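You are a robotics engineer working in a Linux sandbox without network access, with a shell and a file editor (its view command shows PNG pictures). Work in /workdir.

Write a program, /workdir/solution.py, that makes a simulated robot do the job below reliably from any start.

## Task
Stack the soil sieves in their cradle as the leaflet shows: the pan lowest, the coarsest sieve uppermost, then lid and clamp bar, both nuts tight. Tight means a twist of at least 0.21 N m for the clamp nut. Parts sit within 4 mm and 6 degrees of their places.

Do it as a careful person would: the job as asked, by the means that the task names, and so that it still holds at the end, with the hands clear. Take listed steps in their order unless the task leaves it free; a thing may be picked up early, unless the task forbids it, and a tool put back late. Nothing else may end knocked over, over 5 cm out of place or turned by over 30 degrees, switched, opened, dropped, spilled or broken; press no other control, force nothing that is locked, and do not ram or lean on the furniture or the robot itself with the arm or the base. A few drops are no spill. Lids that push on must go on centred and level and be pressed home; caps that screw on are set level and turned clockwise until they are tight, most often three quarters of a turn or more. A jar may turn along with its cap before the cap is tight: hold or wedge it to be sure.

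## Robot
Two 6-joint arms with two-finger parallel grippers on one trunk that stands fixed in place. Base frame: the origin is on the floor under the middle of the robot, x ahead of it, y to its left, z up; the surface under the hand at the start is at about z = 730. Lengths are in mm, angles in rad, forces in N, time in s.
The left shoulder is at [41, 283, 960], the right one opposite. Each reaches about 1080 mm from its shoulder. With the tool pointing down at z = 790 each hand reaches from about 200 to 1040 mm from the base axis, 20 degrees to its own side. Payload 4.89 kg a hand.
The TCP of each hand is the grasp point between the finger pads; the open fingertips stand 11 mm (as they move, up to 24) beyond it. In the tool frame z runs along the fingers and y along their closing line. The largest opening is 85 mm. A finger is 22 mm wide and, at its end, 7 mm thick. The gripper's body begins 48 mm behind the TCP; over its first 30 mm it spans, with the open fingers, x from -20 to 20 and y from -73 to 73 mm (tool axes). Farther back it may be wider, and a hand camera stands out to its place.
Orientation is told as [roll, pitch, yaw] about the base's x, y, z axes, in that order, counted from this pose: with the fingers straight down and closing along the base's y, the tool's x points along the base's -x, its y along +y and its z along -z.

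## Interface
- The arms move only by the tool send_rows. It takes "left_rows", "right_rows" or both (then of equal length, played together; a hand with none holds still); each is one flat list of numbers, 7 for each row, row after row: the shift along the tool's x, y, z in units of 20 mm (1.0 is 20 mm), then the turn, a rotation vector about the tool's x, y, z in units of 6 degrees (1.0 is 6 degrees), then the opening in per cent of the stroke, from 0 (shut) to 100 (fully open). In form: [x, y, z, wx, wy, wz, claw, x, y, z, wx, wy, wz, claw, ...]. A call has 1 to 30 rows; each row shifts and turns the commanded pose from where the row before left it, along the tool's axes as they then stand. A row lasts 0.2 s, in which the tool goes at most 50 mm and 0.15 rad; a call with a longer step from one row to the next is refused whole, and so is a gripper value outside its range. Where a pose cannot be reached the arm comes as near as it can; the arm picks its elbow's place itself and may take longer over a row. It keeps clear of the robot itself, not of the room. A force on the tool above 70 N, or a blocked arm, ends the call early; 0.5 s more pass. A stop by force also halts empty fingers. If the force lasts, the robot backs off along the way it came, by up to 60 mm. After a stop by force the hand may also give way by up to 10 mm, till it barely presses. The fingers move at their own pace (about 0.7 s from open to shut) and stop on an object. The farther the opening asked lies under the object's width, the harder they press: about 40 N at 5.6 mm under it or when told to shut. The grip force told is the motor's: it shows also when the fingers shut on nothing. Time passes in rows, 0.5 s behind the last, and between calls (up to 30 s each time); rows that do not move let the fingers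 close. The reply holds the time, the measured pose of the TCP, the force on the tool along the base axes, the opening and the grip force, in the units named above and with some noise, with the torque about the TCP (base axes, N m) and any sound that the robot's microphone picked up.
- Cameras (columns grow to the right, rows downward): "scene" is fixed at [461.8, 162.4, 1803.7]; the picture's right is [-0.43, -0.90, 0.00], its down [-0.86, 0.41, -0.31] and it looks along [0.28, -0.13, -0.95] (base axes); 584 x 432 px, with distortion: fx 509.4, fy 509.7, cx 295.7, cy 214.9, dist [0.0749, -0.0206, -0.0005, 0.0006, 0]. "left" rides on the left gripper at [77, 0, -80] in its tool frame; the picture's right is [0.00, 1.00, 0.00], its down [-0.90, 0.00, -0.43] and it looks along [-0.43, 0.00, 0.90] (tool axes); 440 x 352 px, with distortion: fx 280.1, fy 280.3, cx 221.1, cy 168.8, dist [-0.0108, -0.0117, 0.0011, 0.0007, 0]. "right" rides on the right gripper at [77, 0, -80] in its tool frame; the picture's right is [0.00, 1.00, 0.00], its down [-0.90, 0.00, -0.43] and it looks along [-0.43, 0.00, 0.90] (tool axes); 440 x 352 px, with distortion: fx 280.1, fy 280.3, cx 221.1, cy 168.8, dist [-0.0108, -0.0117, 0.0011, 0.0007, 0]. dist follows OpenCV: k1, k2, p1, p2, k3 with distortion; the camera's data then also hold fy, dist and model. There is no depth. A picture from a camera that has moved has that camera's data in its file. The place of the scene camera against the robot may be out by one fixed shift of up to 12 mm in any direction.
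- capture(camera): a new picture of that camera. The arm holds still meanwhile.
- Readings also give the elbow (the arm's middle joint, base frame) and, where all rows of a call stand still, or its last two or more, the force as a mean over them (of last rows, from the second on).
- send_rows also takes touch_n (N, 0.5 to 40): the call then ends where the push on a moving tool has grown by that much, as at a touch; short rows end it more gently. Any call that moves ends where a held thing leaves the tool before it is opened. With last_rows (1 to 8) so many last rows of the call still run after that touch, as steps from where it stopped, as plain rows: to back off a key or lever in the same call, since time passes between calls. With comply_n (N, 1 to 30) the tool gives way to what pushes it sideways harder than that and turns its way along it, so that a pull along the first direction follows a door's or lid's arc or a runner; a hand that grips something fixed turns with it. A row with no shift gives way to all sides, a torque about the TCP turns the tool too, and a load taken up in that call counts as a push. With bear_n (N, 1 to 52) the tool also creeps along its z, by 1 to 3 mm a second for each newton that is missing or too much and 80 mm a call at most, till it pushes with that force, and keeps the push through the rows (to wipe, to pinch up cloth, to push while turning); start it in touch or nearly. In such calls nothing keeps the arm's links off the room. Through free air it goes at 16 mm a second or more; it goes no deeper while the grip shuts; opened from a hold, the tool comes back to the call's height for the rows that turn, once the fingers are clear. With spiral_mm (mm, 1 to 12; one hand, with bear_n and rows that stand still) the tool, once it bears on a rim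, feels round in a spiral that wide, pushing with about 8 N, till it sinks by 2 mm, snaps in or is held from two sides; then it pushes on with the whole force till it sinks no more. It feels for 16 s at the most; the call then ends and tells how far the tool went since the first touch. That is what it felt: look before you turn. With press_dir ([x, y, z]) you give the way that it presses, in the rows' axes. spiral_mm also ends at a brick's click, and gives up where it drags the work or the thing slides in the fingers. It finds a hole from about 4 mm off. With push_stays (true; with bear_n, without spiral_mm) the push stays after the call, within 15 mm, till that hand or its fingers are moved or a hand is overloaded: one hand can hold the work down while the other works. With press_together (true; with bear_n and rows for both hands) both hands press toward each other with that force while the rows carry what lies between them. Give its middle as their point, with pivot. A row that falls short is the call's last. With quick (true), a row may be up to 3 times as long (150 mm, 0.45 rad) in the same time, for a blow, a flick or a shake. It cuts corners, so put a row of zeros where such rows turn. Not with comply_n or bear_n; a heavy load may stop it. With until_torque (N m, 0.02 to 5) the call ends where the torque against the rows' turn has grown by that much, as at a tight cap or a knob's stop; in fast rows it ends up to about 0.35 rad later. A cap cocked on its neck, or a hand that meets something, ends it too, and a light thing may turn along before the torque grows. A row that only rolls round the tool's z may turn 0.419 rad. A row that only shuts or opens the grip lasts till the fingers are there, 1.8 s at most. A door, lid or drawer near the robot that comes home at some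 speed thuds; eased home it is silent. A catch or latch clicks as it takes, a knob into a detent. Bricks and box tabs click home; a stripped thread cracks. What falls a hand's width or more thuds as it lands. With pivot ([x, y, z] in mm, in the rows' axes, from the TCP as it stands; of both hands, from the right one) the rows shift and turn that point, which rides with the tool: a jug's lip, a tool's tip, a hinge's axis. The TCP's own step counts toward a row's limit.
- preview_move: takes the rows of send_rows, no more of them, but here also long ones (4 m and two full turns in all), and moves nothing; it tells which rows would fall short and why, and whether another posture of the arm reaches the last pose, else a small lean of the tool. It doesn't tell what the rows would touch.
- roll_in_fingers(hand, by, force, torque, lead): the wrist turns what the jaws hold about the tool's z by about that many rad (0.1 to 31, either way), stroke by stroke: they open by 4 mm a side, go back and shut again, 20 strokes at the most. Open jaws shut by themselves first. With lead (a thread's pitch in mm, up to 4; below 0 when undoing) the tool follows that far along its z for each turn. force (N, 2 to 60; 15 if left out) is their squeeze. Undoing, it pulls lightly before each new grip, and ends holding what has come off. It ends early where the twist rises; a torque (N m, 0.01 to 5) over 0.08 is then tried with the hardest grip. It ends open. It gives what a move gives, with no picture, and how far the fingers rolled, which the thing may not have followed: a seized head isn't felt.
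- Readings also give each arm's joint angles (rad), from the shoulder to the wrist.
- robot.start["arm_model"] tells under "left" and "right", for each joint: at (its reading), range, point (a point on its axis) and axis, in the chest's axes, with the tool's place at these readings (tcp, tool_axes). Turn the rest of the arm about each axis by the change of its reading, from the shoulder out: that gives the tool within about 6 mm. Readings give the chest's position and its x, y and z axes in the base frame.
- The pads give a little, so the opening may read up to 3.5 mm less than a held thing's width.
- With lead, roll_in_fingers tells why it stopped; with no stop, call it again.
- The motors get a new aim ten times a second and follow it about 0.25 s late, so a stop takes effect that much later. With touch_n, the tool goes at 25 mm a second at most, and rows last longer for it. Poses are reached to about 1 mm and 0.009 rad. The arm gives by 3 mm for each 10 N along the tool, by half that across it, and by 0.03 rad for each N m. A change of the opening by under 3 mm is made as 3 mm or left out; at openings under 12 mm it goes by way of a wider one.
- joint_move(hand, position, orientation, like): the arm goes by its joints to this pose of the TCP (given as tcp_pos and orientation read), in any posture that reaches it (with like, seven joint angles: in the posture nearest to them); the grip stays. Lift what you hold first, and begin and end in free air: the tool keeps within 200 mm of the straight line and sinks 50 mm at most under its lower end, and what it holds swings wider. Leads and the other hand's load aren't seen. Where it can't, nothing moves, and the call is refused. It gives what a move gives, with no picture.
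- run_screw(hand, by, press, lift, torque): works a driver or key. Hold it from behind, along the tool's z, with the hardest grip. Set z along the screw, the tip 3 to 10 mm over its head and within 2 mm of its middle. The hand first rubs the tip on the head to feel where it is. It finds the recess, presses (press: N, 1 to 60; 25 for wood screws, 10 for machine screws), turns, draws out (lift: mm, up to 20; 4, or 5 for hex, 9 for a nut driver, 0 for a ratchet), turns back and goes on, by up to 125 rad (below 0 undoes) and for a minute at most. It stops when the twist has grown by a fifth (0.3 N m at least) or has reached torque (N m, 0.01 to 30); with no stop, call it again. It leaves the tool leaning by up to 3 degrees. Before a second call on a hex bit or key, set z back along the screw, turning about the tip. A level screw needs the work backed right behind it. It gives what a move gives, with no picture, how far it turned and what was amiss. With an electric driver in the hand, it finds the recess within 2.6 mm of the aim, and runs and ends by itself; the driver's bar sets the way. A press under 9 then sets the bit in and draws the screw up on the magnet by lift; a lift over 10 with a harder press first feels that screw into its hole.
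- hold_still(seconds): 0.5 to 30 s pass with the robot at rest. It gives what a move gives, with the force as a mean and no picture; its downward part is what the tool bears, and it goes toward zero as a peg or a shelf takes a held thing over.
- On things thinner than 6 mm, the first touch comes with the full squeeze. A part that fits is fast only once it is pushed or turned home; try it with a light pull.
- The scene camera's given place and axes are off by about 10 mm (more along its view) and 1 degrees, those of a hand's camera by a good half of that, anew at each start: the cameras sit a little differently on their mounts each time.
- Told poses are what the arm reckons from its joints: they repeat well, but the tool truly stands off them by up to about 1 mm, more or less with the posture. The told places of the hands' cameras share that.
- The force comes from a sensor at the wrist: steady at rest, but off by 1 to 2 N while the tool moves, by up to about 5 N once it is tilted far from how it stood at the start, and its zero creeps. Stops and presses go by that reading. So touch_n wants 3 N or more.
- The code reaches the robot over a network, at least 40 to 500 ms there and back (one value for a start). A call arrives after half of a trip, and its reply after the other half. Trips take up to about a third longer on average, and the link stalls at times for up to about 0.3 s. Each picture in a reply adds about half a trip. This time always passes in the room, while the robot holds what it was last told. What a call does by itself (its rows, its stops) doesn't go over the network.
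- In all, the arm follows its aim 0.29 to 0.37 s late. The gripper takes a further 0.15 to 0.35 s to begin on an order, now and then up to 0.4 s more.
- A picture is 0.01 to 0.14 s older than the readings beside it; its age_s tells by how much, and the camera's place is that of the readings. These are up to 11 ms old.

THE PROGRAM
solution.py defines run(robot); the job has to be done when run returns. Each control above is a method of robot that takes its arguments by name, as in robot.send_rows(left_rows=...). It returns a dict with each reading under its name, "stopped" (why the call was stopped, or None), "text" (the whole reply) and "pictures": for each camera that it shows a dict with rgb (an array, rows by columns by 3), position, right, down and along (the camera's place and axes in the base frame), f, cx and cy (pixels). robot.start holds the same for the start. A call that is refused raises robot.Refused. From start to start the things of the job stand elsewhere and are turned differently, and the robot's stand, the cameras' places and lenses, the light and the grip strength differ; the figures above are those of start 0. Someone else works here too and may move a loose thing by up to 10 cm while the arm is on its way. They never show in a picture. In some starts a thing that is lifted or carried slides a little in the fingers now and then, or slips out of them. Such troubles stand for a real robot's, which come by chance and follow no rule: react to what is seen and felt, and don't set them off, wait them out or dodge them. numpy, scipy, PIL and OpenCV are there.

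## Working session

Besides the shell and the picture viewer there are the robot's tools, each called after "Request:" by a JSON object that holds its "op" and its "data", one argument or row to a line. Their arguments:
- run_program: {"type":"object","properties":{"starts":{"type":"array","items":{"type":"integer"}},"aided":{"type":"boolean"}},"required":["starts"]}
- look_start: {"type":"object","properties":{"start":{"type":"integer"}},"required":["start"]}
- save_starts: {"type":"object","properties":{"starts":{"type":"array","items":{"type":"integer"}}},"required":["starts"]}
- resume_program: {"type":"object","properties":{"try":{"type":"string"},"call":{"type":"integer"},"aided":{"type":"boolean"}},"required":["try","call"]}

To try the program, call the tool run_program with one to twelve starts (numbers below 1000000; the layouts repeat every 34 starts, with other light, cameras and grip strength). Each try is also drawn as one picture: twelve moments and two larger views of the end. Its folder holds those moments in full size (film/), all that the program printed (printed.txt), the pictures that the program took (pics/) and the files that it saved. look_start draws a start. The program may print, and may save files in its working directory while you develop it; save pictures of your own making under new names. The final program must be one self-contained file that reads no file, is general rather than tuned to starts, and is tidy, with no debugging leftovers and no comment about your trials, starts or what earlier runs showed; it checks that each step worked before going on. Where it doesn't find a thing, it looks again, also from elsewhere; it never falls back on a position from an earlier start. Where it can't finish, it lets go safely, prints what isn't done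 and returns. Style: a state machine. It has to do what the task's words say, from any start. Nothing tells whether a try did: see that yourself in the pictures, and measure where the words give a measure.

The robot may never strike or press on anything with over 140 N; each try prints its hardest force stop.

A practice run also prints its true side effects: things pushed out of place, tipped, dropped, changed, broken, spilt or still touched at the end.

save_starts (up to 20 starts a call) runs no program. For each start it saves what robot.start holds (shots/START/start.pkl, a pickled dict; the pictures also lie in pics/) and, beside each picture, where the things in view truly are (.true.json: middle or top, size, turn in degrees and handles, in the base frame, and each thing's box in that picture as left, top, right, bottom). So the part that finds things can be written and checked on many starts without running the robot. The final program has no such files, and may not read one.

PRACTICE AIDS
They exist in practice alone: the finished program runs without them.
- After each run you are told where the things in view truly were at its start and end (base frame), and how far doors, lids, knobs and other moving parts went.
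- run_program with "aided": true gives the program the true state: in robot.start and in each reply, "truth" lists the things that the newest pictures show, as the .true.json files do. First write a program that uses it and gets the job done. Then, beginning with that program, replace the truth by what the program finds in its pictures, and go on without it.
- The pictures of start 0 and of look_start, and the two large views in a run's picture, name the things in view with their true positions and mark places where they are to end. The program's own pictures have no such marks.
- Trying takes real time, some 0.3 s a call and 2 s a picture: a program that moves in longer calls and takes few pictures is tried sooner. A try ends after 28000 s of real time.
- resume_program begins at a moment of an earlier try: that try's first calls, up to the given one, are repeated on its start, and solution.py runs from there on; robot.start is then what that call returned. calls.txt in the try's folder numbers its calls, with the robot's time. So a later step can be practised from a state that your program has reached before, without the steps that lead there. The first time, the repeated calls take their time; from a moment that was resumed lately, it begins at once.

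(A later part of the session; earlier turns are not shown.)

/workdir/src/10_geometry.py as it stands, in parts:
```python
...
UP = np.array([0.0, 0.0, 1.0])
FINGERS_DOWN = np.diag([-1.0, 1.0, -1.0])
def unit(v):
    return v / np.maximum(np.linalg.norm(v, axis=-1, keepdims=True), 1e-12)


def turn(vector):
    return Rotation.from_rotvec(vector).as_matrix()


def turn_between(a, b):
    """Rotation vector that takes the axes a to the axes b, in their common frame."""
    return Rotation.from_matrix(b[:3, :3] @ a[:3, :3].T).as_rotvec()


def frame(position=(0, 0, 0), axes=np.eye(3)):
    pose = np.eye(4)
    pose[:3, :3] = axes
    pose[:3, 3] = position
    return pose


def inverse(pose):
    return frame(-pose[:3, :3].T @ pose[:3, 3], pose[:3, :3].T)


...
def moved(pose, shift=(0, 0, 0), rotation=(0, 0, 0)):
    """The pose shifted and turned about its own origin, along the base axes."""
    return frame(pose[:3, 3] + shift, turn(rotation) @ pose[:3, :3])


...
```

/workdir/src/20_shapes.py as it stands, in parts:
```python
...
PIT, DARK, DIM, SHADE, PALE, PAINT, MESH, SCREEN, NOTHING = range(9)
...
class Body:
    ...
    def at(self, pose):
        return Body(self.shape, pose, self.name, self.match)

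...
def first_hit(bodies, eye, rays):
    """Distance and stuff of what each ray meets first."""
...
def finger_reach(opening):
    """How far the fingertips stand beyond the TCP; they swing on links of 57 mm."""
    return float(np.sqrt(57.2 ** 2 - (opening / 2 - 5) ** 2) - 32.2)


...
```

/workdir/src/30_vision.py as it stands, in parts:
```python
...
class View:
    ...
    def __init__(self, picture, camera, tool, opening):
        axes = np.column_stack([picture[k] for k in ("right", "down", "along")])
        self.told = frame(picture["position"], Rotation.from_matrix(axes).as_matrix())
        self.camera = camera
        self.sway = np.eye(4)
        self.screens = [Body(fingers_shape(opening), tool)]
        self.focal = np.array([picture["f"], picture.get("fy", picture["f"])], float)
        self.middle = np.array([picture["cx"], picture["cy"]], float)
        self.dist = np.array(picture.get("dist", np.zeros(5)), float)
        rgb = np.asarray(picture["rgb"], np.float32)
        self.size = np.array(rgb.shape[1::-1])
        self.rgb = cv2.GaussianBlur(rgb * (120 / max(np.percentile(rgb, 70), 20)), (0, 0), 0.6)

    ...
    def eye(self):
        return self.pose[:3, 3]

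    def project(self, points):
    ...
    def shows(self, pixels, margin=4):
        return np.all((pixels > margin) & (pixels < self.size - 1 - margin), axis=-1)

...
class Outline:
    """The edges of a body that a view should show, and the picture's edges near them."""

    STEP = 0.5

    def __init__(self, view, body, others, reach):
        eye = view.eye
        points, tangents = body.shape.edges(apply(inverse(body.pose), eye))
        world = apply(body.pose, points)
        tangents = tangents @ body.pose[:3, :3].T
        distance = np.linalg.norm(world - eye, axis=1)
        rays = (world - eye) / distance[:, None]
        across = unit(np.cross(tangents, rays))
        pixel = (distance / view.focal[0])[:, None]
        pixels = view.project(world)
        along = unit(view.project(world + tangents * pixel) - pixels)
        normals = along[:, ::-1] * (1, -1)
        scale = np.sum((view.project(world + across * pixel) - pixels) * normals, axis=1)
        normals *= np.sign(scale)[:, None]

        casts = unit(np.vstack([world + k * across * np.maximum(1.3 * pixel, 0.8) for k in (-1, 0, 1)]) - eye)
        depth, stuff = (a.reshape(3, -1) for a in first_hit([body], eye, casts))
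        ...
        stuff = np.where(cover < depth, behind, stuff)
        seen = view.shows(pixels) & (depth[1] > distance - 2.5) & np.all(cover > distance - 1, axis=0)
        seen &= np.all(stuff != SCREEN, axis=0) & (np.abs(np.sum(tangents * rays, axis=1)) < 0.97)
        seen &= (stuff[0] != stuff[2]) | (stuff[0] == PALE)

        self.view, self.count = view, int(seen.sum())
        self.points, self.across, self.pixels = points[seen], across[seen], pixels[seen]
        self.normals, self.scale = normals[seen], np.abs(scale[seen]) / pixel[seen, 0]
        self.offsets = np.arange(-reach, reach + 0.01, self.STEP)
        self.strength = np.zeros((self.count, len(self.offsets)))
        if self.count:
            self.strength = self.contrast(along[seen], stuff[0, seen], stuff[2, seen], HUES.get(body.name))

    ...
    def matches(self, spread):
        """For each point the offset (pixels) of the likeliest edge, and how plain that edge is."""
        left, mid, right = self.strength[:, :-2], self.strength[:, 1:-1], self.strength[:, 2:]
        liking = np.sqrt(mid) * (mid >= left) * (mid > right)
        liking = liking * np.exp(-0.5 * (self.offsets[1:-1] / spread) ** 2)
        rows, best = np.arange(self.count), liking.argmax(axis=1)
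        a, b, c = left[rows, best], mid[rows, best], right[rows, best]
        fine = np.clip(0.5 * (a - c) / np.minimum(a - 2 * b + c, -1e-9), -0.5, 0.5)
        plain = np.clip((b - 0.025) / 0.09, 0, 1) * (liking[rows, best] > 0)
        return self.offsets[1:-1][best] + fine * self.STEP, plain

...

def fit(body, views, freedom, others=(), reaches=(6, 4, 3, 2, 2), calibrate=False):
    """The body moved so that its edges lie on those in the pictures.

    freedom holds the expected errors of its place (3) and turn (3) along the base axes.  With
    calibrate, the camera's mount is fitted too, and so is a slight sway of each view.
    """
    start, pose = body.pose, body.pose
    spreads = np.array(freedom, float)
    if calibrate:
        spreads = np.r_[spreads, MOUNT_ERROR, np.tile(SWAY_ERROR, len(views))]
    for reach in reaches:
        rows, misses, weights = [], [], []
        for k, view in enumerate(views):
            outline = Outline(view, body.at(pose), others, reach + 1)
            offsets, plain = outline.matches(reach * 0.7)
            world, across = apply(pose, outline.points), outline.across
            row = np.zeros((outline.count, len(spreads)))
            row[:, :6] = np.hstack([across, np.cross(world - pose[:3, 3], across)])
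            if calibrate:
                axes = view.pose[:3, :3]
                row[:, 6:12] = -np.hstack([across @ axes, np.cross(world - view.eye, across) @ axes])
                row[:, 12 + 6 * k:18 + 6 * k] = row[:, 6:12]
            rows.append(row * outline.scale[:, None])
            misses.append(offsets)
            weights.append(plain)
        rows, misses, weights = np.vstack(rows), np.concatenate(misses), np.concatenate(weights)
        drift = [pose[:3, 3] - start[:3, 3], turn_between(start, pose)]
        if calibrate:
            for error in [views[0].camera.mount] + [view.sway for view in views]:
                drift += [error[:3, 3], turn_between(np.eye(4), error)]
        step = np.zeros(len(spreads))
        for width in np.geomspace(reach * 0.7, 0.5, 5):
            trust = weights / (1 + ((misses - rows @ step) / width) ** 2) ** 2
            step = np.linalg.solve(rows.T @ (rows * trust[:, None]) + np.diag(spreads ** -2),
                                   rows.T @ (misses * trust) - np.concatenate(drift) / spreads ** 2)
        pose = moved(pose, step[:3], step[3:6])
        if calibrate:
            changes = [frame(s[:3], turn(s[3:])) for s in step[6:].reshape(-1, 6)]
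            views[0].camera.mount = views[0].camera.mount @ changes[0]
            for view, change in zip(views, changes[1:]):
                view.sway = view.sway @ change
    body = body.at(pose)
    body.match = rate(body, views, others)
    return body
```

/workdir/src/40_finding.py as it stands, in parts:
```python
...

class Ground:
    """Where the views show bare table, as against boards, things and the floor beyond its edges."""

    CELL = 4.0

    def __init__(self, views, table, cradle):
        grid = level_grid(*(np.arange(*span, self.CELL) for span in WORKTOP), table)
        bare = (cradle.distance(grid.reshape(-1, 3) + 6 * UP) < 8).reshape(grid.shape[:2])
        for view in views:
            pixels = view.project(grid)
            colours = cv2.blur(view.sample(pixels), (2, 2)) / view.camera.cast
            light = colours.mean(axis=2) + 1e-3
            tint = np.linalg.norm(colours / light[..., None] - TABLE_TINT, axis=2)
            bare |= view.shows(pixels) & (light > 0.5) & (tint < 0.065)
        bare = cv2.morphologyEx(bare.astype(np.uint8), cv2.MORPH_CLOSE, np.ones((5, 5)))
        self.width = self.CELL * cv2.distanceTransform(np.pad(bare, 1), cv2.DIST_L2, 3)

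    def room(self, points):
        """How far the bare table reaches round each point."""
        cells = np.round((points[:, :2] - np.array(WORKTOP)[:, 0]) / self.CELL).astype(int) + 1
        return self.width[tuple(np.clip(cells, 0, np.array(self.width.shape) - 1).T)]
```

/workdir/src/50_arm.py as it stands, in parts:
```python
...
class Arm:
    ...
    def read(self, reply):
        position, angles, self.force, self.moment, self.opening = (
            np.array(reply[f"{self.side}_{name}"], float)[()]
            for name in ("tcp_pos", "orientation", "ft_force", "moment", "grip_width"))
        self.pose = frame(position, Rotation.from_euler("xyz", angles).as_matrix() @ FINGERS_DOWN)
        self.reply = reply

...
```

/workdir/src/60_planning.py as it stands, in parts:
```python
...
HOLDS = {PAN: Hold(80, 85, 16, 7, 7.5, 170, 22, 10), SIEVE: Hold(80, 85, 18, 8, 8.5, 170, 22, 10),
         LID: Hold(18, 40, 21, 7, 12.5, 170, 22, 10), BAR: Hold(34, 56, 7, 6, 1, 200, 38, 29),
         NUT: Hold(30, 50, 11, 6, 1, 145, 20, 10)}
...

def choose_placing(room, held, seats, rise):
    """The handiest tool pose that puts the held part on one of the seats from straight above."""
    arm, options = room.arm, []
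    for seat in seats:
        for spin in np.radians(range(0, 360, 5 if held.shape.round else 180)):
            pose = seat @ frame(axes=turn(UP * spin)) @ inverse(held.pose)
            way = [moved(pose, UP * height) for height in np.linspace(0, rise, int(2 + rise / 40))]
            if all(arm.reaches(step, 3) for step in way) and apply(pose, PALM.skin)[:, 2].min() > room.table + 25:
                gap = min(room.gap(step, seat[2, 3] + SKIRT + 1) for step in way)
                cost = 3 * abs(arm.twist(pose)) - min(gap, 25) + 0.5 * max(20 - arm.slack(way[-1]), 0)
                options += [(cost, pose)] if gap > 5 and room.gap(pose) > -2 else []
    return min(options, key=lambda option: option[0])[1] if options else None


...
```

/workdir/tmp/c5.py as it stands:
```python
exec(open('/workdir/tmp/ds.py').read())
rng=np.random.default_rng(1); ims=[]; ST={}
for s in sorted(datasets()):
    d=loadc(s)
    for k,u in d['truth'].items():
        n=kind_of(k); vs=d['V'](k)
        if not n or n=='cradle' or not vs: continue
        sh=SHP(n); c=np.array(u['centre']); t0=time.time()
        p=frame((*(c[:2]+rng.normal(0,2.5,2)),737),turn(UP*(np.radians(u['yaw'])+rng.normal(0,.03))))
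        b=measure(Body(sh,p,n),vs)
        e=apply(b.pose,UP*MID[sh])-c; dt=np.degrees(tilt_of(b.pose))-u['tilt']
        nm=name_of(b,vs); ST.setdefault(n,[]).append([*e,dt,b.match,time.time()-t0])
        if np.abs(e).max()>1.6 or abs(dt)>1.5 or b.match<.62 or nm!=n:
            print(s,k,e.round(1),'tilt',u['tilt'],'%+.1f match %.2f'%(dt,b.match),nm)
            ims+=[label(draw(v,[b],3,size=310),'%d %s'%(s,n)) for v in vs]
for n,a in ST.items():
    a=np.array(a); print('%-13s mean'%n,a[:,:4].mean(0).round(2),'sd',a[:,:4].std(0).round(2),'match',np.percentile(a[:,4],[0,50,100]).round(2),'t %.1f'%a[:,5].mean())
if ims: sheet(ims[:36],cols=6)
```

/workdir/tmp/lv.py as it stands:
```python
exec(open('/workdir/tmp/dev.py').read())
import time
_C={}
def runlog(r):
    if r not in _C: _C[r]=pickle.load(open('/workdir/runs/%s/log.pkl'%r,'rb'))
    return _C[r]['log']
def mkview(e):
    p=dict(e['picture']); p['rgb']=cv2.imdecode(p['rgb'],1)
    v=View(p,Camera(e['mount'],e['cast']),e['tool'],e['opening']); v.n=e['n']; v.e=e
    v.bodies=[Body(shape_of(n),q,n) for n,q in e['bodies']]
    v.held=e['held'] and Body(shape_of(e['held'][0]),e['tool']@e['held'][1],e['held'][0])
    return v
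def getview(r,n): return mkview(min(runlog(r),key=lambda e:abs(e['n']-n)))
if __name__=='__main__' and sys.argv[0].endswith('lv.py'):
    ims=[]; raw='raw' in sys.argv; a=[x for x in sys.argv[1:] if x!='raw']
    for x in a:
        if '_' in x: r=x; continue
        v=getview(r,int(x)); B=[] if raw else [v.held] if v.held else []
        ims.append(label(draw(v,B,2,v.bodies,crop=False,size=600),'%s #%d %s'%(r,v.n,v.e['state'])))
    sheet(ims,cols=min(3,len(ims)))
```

View /workdir/tmp/a.png

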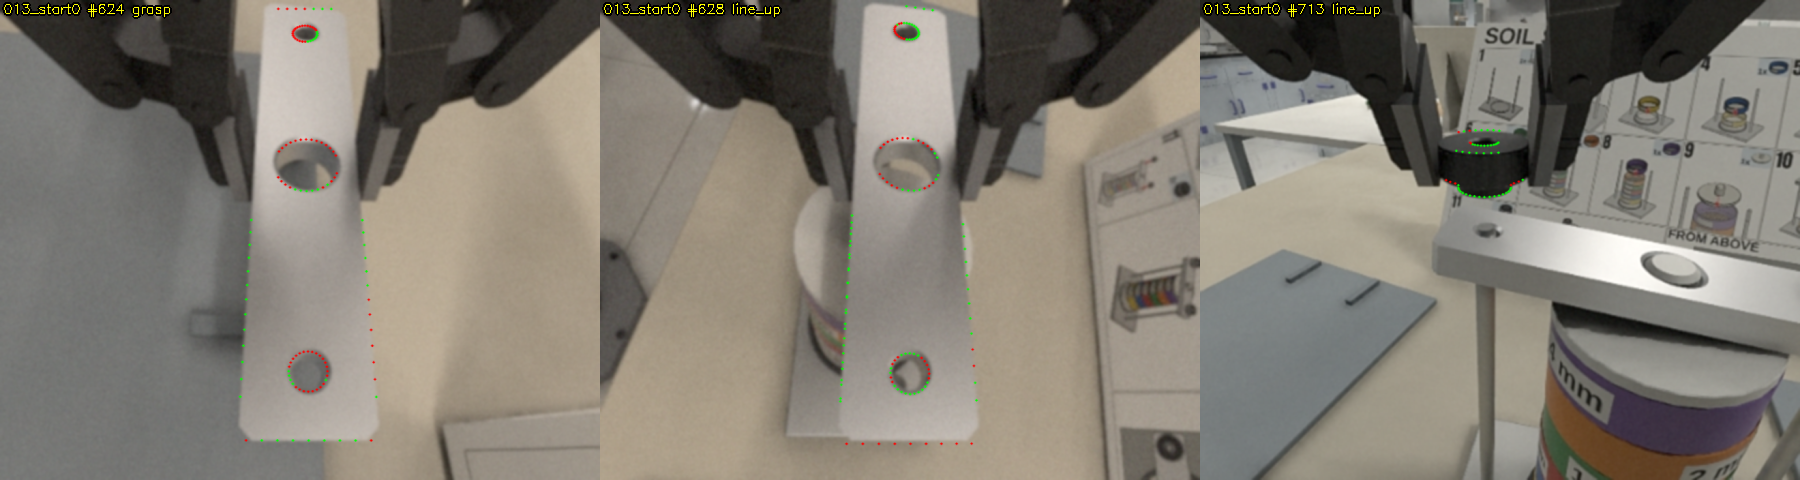

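```bash
cd /workdir && python3 - <<'E'
p='src/30_vision.py'; s=open(p).read()
old=s[s.index("        pixel = (distance / view.focal[0])"):s.index("        self.offsets = np.arange")]
new='''        grain = np.maximum(distance / view.focal[0], self.FINEST)[:, None]
        pixels = view.project(world)
        along = view.project(world + tangents * grain) - pixels
        normals = unit(along[:, ::-1] * (1, -1))
        normals *= np.sum((view.project(world + across * grain) - pixels) * normals, axis=1, keepdims=True)
        along = unit(along) * np.linalg.norm(normals, axis=1, keepdims=True)

        casts = unit(np.vstack([world + k * across * 1.3 * grain for k in (-1, 0, 1)]) - eye)
        depth, stuff = (a.reshape(3, -1) for a in first_hit([body], eye, casts))
        cover, behind = (a.reshape(3, -1) for a in first_hit([*others, *view.screens], eye, casts))
        stuff = np.where(cover < depth, behind, stuff)
        seen = view.shows(pixels) & (depth[1] > distance - 2.5) & np.all(cover > distance - 1, axis=0)
        seen &= np.all(stuff != SCREEN, axis=0) & (np.abs(np.sum(tangents * rays, axis=1)) < 0.97)
        seen &= (stuff[0] != stuff[2]) | (stuff[0] == PALE)
        grazing = np.abs(depth[[0, 2]] - distance).min(axis=0) > 6 * grain[:, 0]
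        seen &= ~grazing | (np.arange(len(seen)) >= len(body.shape.points))

        self.view, self.count = view, int(seen.sum())
        self.points, self.across, self.pixels = points[seen], across[seen], pixels[seen]
        self.normals, self.scale = normals[seen], 1 / grain[seen, 0]
'''
s=s.replace(old,new).replace('''    STEP = 0.5
''','''    STEP = 0.5      # offsets count in grains: a pixel's width on the body,
    FINEST = 0.62   # but no less than this
''').replace("the offset (pixels) of","the offset of")
s=s.replace("reaches=(6, 4, 3, 2, 2), calibrate=False):","reaches=(6, 4, 3, 2, 2), calibrate=False, axes=np.eye(3)):")
s=s.replace("along the base axes.  With\n    calibrate,","along the given axes.  With\n    calibrate,")
s=s.replace("row[:, :6] = np.hstack([across, np.cross(world - pose[:3, 3], across)])","row[:, :6] = np.hstack([across @ axes, np.cross(world - pose[:3, 3], across) @ axes])")
s=s.replace('''                axes = view.pose[:3, :3]
                row[:, 6:12] = -np.hstack([across @ axes, np.cross(world - view.eye, across) @ axes])''','''                own = view.pose[:3, :3]
                row[:, 6:12] = -np.hstack([across @ own, np.cross(world - view.eye, across) @ own])''')
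s=s.replace("drift = [pose[:3, 3] - start[:3, 3], turn_between(start, pose)]","drift = [(pose - start)[:3, 3] @ axes, turn_between(start, pose) @ axes]")
s=s.replace("pose = moved(pose, step[:3], step[3:6])","pose = moved(pose, axes @ step[:3], axes @ step[3:6])")
open(p,'w').write(s)

p='src/40_finding.py'; s=open(p).read()
s=s.replace('''class Ground:''','''def measure_held(part, view, tool, others):
    """The part fitted as it sits in the fingers: it may have slid over the pads and swung between them."""
    def trial(guess):
        return fit(guess, [view], (3, 0.4, 3, 0.003, 0.08, 0.01), others, (7, 5, 3, 2, 2), axes=tool[:3, :3])

    plain = trial(part)
    pinch = tool @ frame(UP * (finger_reach(view.opening) - 6))
    slides = [pinch @ frame((x, 0, z), turn((0, swing, 0))) @ inverse(pinch)
              for swing in (0, -0.15, 0.15, -0.35, 0.35) for x, z in ((0, 0), (0, 5), (0, -5), (6, 0), (-6, 0))]
    slid = max((trial(part.at(slide @ part.pose)) for slide in slides[1:]), key=lambda body: body.match)
    return slid if slid.match > plain.match + 0.05 else plain


class Ground:''')
open(p,'w').write(s)
p='src/30_vision.py'; s=open(p).read()
s=s.replace("        self.camera = camera\n","        self.camera, self.opening = camera, opening\n")
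open(p,'w').write(s)
p='src/60_planning.py'; s=open(p).read()
s=s.replace('''def choose_placing(''','''def squared(held):
    """The held part as the pads set it: midway between them and square to them."""
    across = held.pose[:3, 1] if not held.shape.round else unit(np.cross(held.pose[:3, 2], (1, 0, 0)))
    middle = frame(UP * HOLDS[held.shape].middle)
    pose = moved(held.pose @ middle, rotation=np.cross(across, (0, np.sign(across[1]), 0)))
    pose[1, 3] = 0
    return held.at(pose @ inverse(middle))


def righted(held, share):
    """The held part turned toward the tool's axis by this share of its slant."""
    axis = held.pose[:3, 2]
    return held.at(moved(held.pose, rotation=unit(np.cross(UP, axis)) * np.arccos(np.clip(-axis[2], -1, 1)) * share))


def choose_placing(''')
open(p,'w').write(s)
E
cat > tmp/c11.py <<'E'
exec(open('/workdir/tmp/lv.py').read())
F=frame(axes=FINGERS_DOWN); 
for r in sys.argv[1:]:
  seen=Counter()
  for e in runlog(r):
    if not e['held'] or e['state'] not in('grasp','line_up'): continue
    seen[e['held'][0],e['state']]+=1
    if seen[e['held'][0],e['state']]>(4 if e['held'][0]=='pan' else 2): continue
    v=mkview(e); T=e['tool']; h=squared(v.held.at(e['held'][1])); t0=time.time()
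    b=measure_held(h.at(T@h.pose),v,T,v.bodies); q=F@inverse(T)@b.pose
    print(e['n'],e['state'][:5],b.name[:4],(F@h.pose)[:3,3].round(1),'->',q[:3,3].round(1),np.degrees(np.arcsin(q[:2,2])).round(1),'%.2f'%b.match,'%.1fs'%(time.time()-t0))
E
python3 tmp/c11.py 013_start0 013_start1; python3 tmp/c5.py
```

```text
82 grasp pan [ -0.3  -0.  -22.6] -> [ -0.2   0.2 -22.5] [0. 0.] 0.59 1.1s
86 line_ pan [ -0.4  -0.  -22.4] -> [ -1.8   0.5 -22.2] [2.3 0. ] 0.52 0.9s
122 grasp pan [  0.2  -0.  -22.3] -> [ -0.3   0.2 -21.5] [0.1 0.1] 0.63 0.9s
126 line_ pan [ -0.3  -0.  -21.5] -> [  0.3   0.5 -26.6] [-0.2  0. ] 0.49 0.9s
163 grasp pan [  0.    0.  -22.8] -> [ -0.2   0.2 -21.9] [0.5 0. ] 0.61 0.9s
167 line_ pan [ -0.2  -0.  -22. ] -> [ -1.4   0.6 -22.6] [2.5 0. ] 0.51 0.9s
202 grasp pan [  0.1  -0.  -22.4] -> [ -0.2   0.1 -21.8] [0.2 0. ] 0.62 1.0s
206 line_ pan [ -0.3  -0.  -21.7] -> [ -1.    0.7 -22.5] [2.1 0. ] 0.49 1.0s
359 grasp yell [ -0.7  -0.  -24.3] -> [ -0.5   0.  -24.6] [-0.4  0. ] 0.96 1.0s
363 line_ yell [ -0.6  -0.  -24.6] -> [ -0.2  -0.1 -24.8] [-0.5  0. ] 0.94 0.9s
396 grasp blue [  0.5  -0.  -23.2] -> [  0.1   0.2 -22.9] [0.2 0. ] 0.89 0.9s
400 line_ blue [  0.   -0.  -22.9] -> [ -0.2   0.1 -23.3] [-0.  0.] 0.84 1.0s
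436 grasp red  [ -0.4  -0.  -23.3] -> [ -0.2  -0.3 -23.4] [-0.5  0.1] 0.90 1.0s
440 line_ red  [ -0.3  -0.  -23.3] -> [  0.4  -0.  -24.4] [-1.1 -0. ] 0.92 0.9s
473 grasp gree [ -0.7   0.  -23.9] -> [ -0.2   0.3 -23.7] [-0.7  0. ] 0.80 0.9s
477 line_ gree [ -0.2  -0.  -23.7] -> [ -0.7   0.1 -23.3] [-0.7  0. ] 0.76 0.9s
510 grasp oran [ -0.4   0.  -24.2] -> [ -0.3  -0.1 -23.9] [ 0.3 -0. ] 0.81 1.0s
514 line_ oran [ -0.3   0.  -23.9] -> [ -0.1  -0.  -23.9] [ 0.1 -0. ] 0.89 1.0s
548 grasp purp [  0.1   0.  -23.7] -> [ -0.1   0.3 -23.2] [-0.  0.] 0.71 1.0s
552 line_ purp [  0.2  -0.  -23.4] -> [ -0.1   0.2 -23.3] [-0.2  0. ] 0.74 1.0s
587 grasp lid [ -0.1   0.  -39. ] -> [  0.1   0.2 -38.6] [0.3 0. ] 0.76 0.9s
591 line_ lid [  0.1  -0.  -38.4] -> [ -0.   -0.1 -38.7] [-0.3 -0. ] 0.85 0.9s
624 grasp bar [ -0.5   0.  -25.1] -> [ -0.5  -0.4 -24.8] [-0.4 -0. ] 0.69 0.9s
628 line_ bar [ -1.3   0.  -23.9] -> [ -0.7  -0.3 -25.2] [-0.6 -0. ] 0.71 0.8s
662 grasp nut [ -0.6   0.  -29.3] -> [ -1.   -0.1 -28.8] [ 0. -0.] 0.92 0.7s
666 line_ nut [ -0.9   0.  -28.9] -> [ -1.4  -0.  -28.6] [ 0.4 -0. ] 0.92 0.8s
709 grasp nut [ -5.9  -0.  -28.7] -> [ -7.6  -0.1 -25.8] [34.7 -0. ] 0.94 0.8s
713 line_ nut [ -5.8   0.  -28.6] -> [ -7.    0.  -27.1] [34.7  0. ] 0.92 0.8s
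135 grasp pan [  0.3   0.  -22.2] -> [  0.4  -0.4 -22.1] [-1.  -0.1] 0.72 0.9s
139 line_ pan [  0.4   0.  -22.2] -> [ -0.2   0.4 -23.4] [-0.7 -0. ] 0.69 0.9s
196 grasp yell [  0.5  -0.  -23.3] -> [  0.6  -0.2 -23.5] [-0.4  0. ] 0.98 0.9s
200 line_ yell [  0.4  -0.  -23.5] -> [  0.4  -0.3 -23.4] [-0.5  0. ] 0.97 0.9s
234 grasp blue [ -0.   -0.  -23.9] -> [  0.4  -0.1 -24. ] [-0.5 -0.1] 0.93 1.0s
238 line_ blue [  0.3   0.  -23.9] -> [  0.3  -0.5 -24. ] [-0.5 -0. ] 0.92 0.9s
271 grasp red  [  0.3  -0.  -23.1] -> [  0.5  -0.4 -23.2] [-0.8  0. ] 0.93 1.0s
275 line_ red  [  0.3   0.  -23.1] -> [  0.5   0.1 -22.9] [-0.7  0. ] 0.94 1.0s
311 grasp gree [  0.9   0.  -23.4] -> [  1.5  -0.5 -23.9] [-0.9 -0. ] 0.92 0.9s
315 line_ gree [  1.4   0.  -23.8] -> [  1.7  -0.4 -24.4] [-0.9 -0. ] 0.85 0.9s
351 grasp oran [  0.2  -0.  -24. ] -> [ -0.2  -0.1 -24. ] [-0.1 -0. ] 0.83 0.9s
355 line_ oran [ -0.3   0.  -23.9] -> [  0.1   0.1 -23.6] [-0.1 -0. ] 0.88 1.0s
388 grasp purp [  0.4  -0.  -23. ] -> [  0.5  -0.1 -23.2] [-0.9  0. ] 0.72 1.0s
392 line_ purp [  0.4  -0.  -23.1] -> [ -0.1  -0.1 -24.1] [ 0.6 -0. ] 0.65 1.0s
425 grasp lid [  0.1  -0.  -38.6] -> [ -0.2   0.1 -39.1] [0.5 0. ] 0.79 0.8s
429 line_ lid [ -0.1  -0.  -38.9] -> [ -0.3  -0.2 -38.2] [-0.7  0. ] 0.85 0.8s
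462 grasp bar [ -0.1   0.  -25.2] -> [  0.3  -0.2 -25.7] [-0.5 -0. ] 0.72 0.8s
466 line_ bar [  0.7  -0.  -26.3] -> [ -0.2   0.2 -26.1] [-0.  0.] 0.74 0.9s
472 line_ bar [ -0.1  -0.  -26.1] -> [  0.2   0.2 -25.8] [-1.2  0. ] 0.71 0.9s
547 grasp bar [  0.2  -0.  -24.8] -> [ -1.1  -0.5 -24.3] [-0.6 -0. ] 0.76 0.8s
665 grasp nut [  0.2   0.  -28.8] -> [ -0.2  -0.3 -28.3] [ 0.4 -0. ] 0.91 0.8s
669 line_ nut [ -0.    0.  -28.5] -> [ -0.7  -0.2 -28.7] [ 1.2 -0. ] 0.90 0.8s
713 grasp nut [ -5.4   0.  -28.7] -> [ -5.3  -0.1 -29.1] [29.3 -0. ] 0.88 0.7s
717 line_ nut [ -5.3   0.  -29.1] -> [ -5.4   0.  -28.7] [29.5 -0. ] 0.89 0.7s
1 sieve pan [ 0.3 -0.7  0.1] tilt 11 -0.2 match 0.60 pan
1 clamp nut 1 [-0.1 -0.   0.4] tilt 0 +1.7 match 0.86 nut
12 clamp nut 0 [-0.7 -0.2  0.2] tilt 0 +1.8 match 0.81 nut
15 clamp nut 0 [-0.  -1.6  0.1] tilt 0 +1.0 match 0.82 nut
16 clamp nut 0 [ 0.1 -0.1  0.5] tilt 0 +1.8 match 0.80 nut
16 clamp nut 1 [ 0.6 -0.4  0.2] tilt 0 +1.5 match 0.82 nut
21 clamp nut 0 [-0.7 -0.3  0.2] tilt 0 +1.6 match 0.87 nut
pan           mean [0.13 0.16 0.13 0.19] sd [0.26 0.53 0.24 0.2 ] match [0.6  0.73 0.77] t 0.4
yellow sieve  mean [0.21 0.16 0.   0.05] sd [0.49 0.66 0.17 0.16] match [0.76 0.92 0.95] t 0.4
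blue sieve    mean [0.04 0.1  0.32 0.23] sd [0.42 0.42 0.23 0.15] match [0.73 0.85 0.9 ] t 0.4
red sieve     mean [0.12 0.13 0.11 0.19] sd [0.47 0.72 0.15 0.13] match [0.77 0.9  0.94] t 0.4
green sieve   mean [ 0.07  0.11 -0.   -0.  ] sd [0.54 0.51 0.18 0.33] match [0.77 0.81 0.87] t 0.4
orange sieve  mean [0.21 0.32 0.05 0.29] sd [0.52 0.74 0.18 0.34] match [0.74 0.88 0.93] t 0.4
purple sieve  mean [0.13 0.18 0.08 0.27] sd [0.5  0.48 0.23 0.3 ] match [0.72 0.81 0.85] t 0.4
lid           mean [0.3  0.36 0.45 0.17] sd [0.55 0.52 0.19 0.15] match [0.66 0.74 0.79] t 0.4
bar           mean [0.11 0.21 0.15 0.02] sd [0.5  0.37 0.35 0.45] match [0.75 0.86 0.91] t 0.4
nut           mean [-0.02  0.12  0.09  0.91] sd [0.49 0.63 0.3  0.62] match [0.66 0.82 0.88] t 0.3
```

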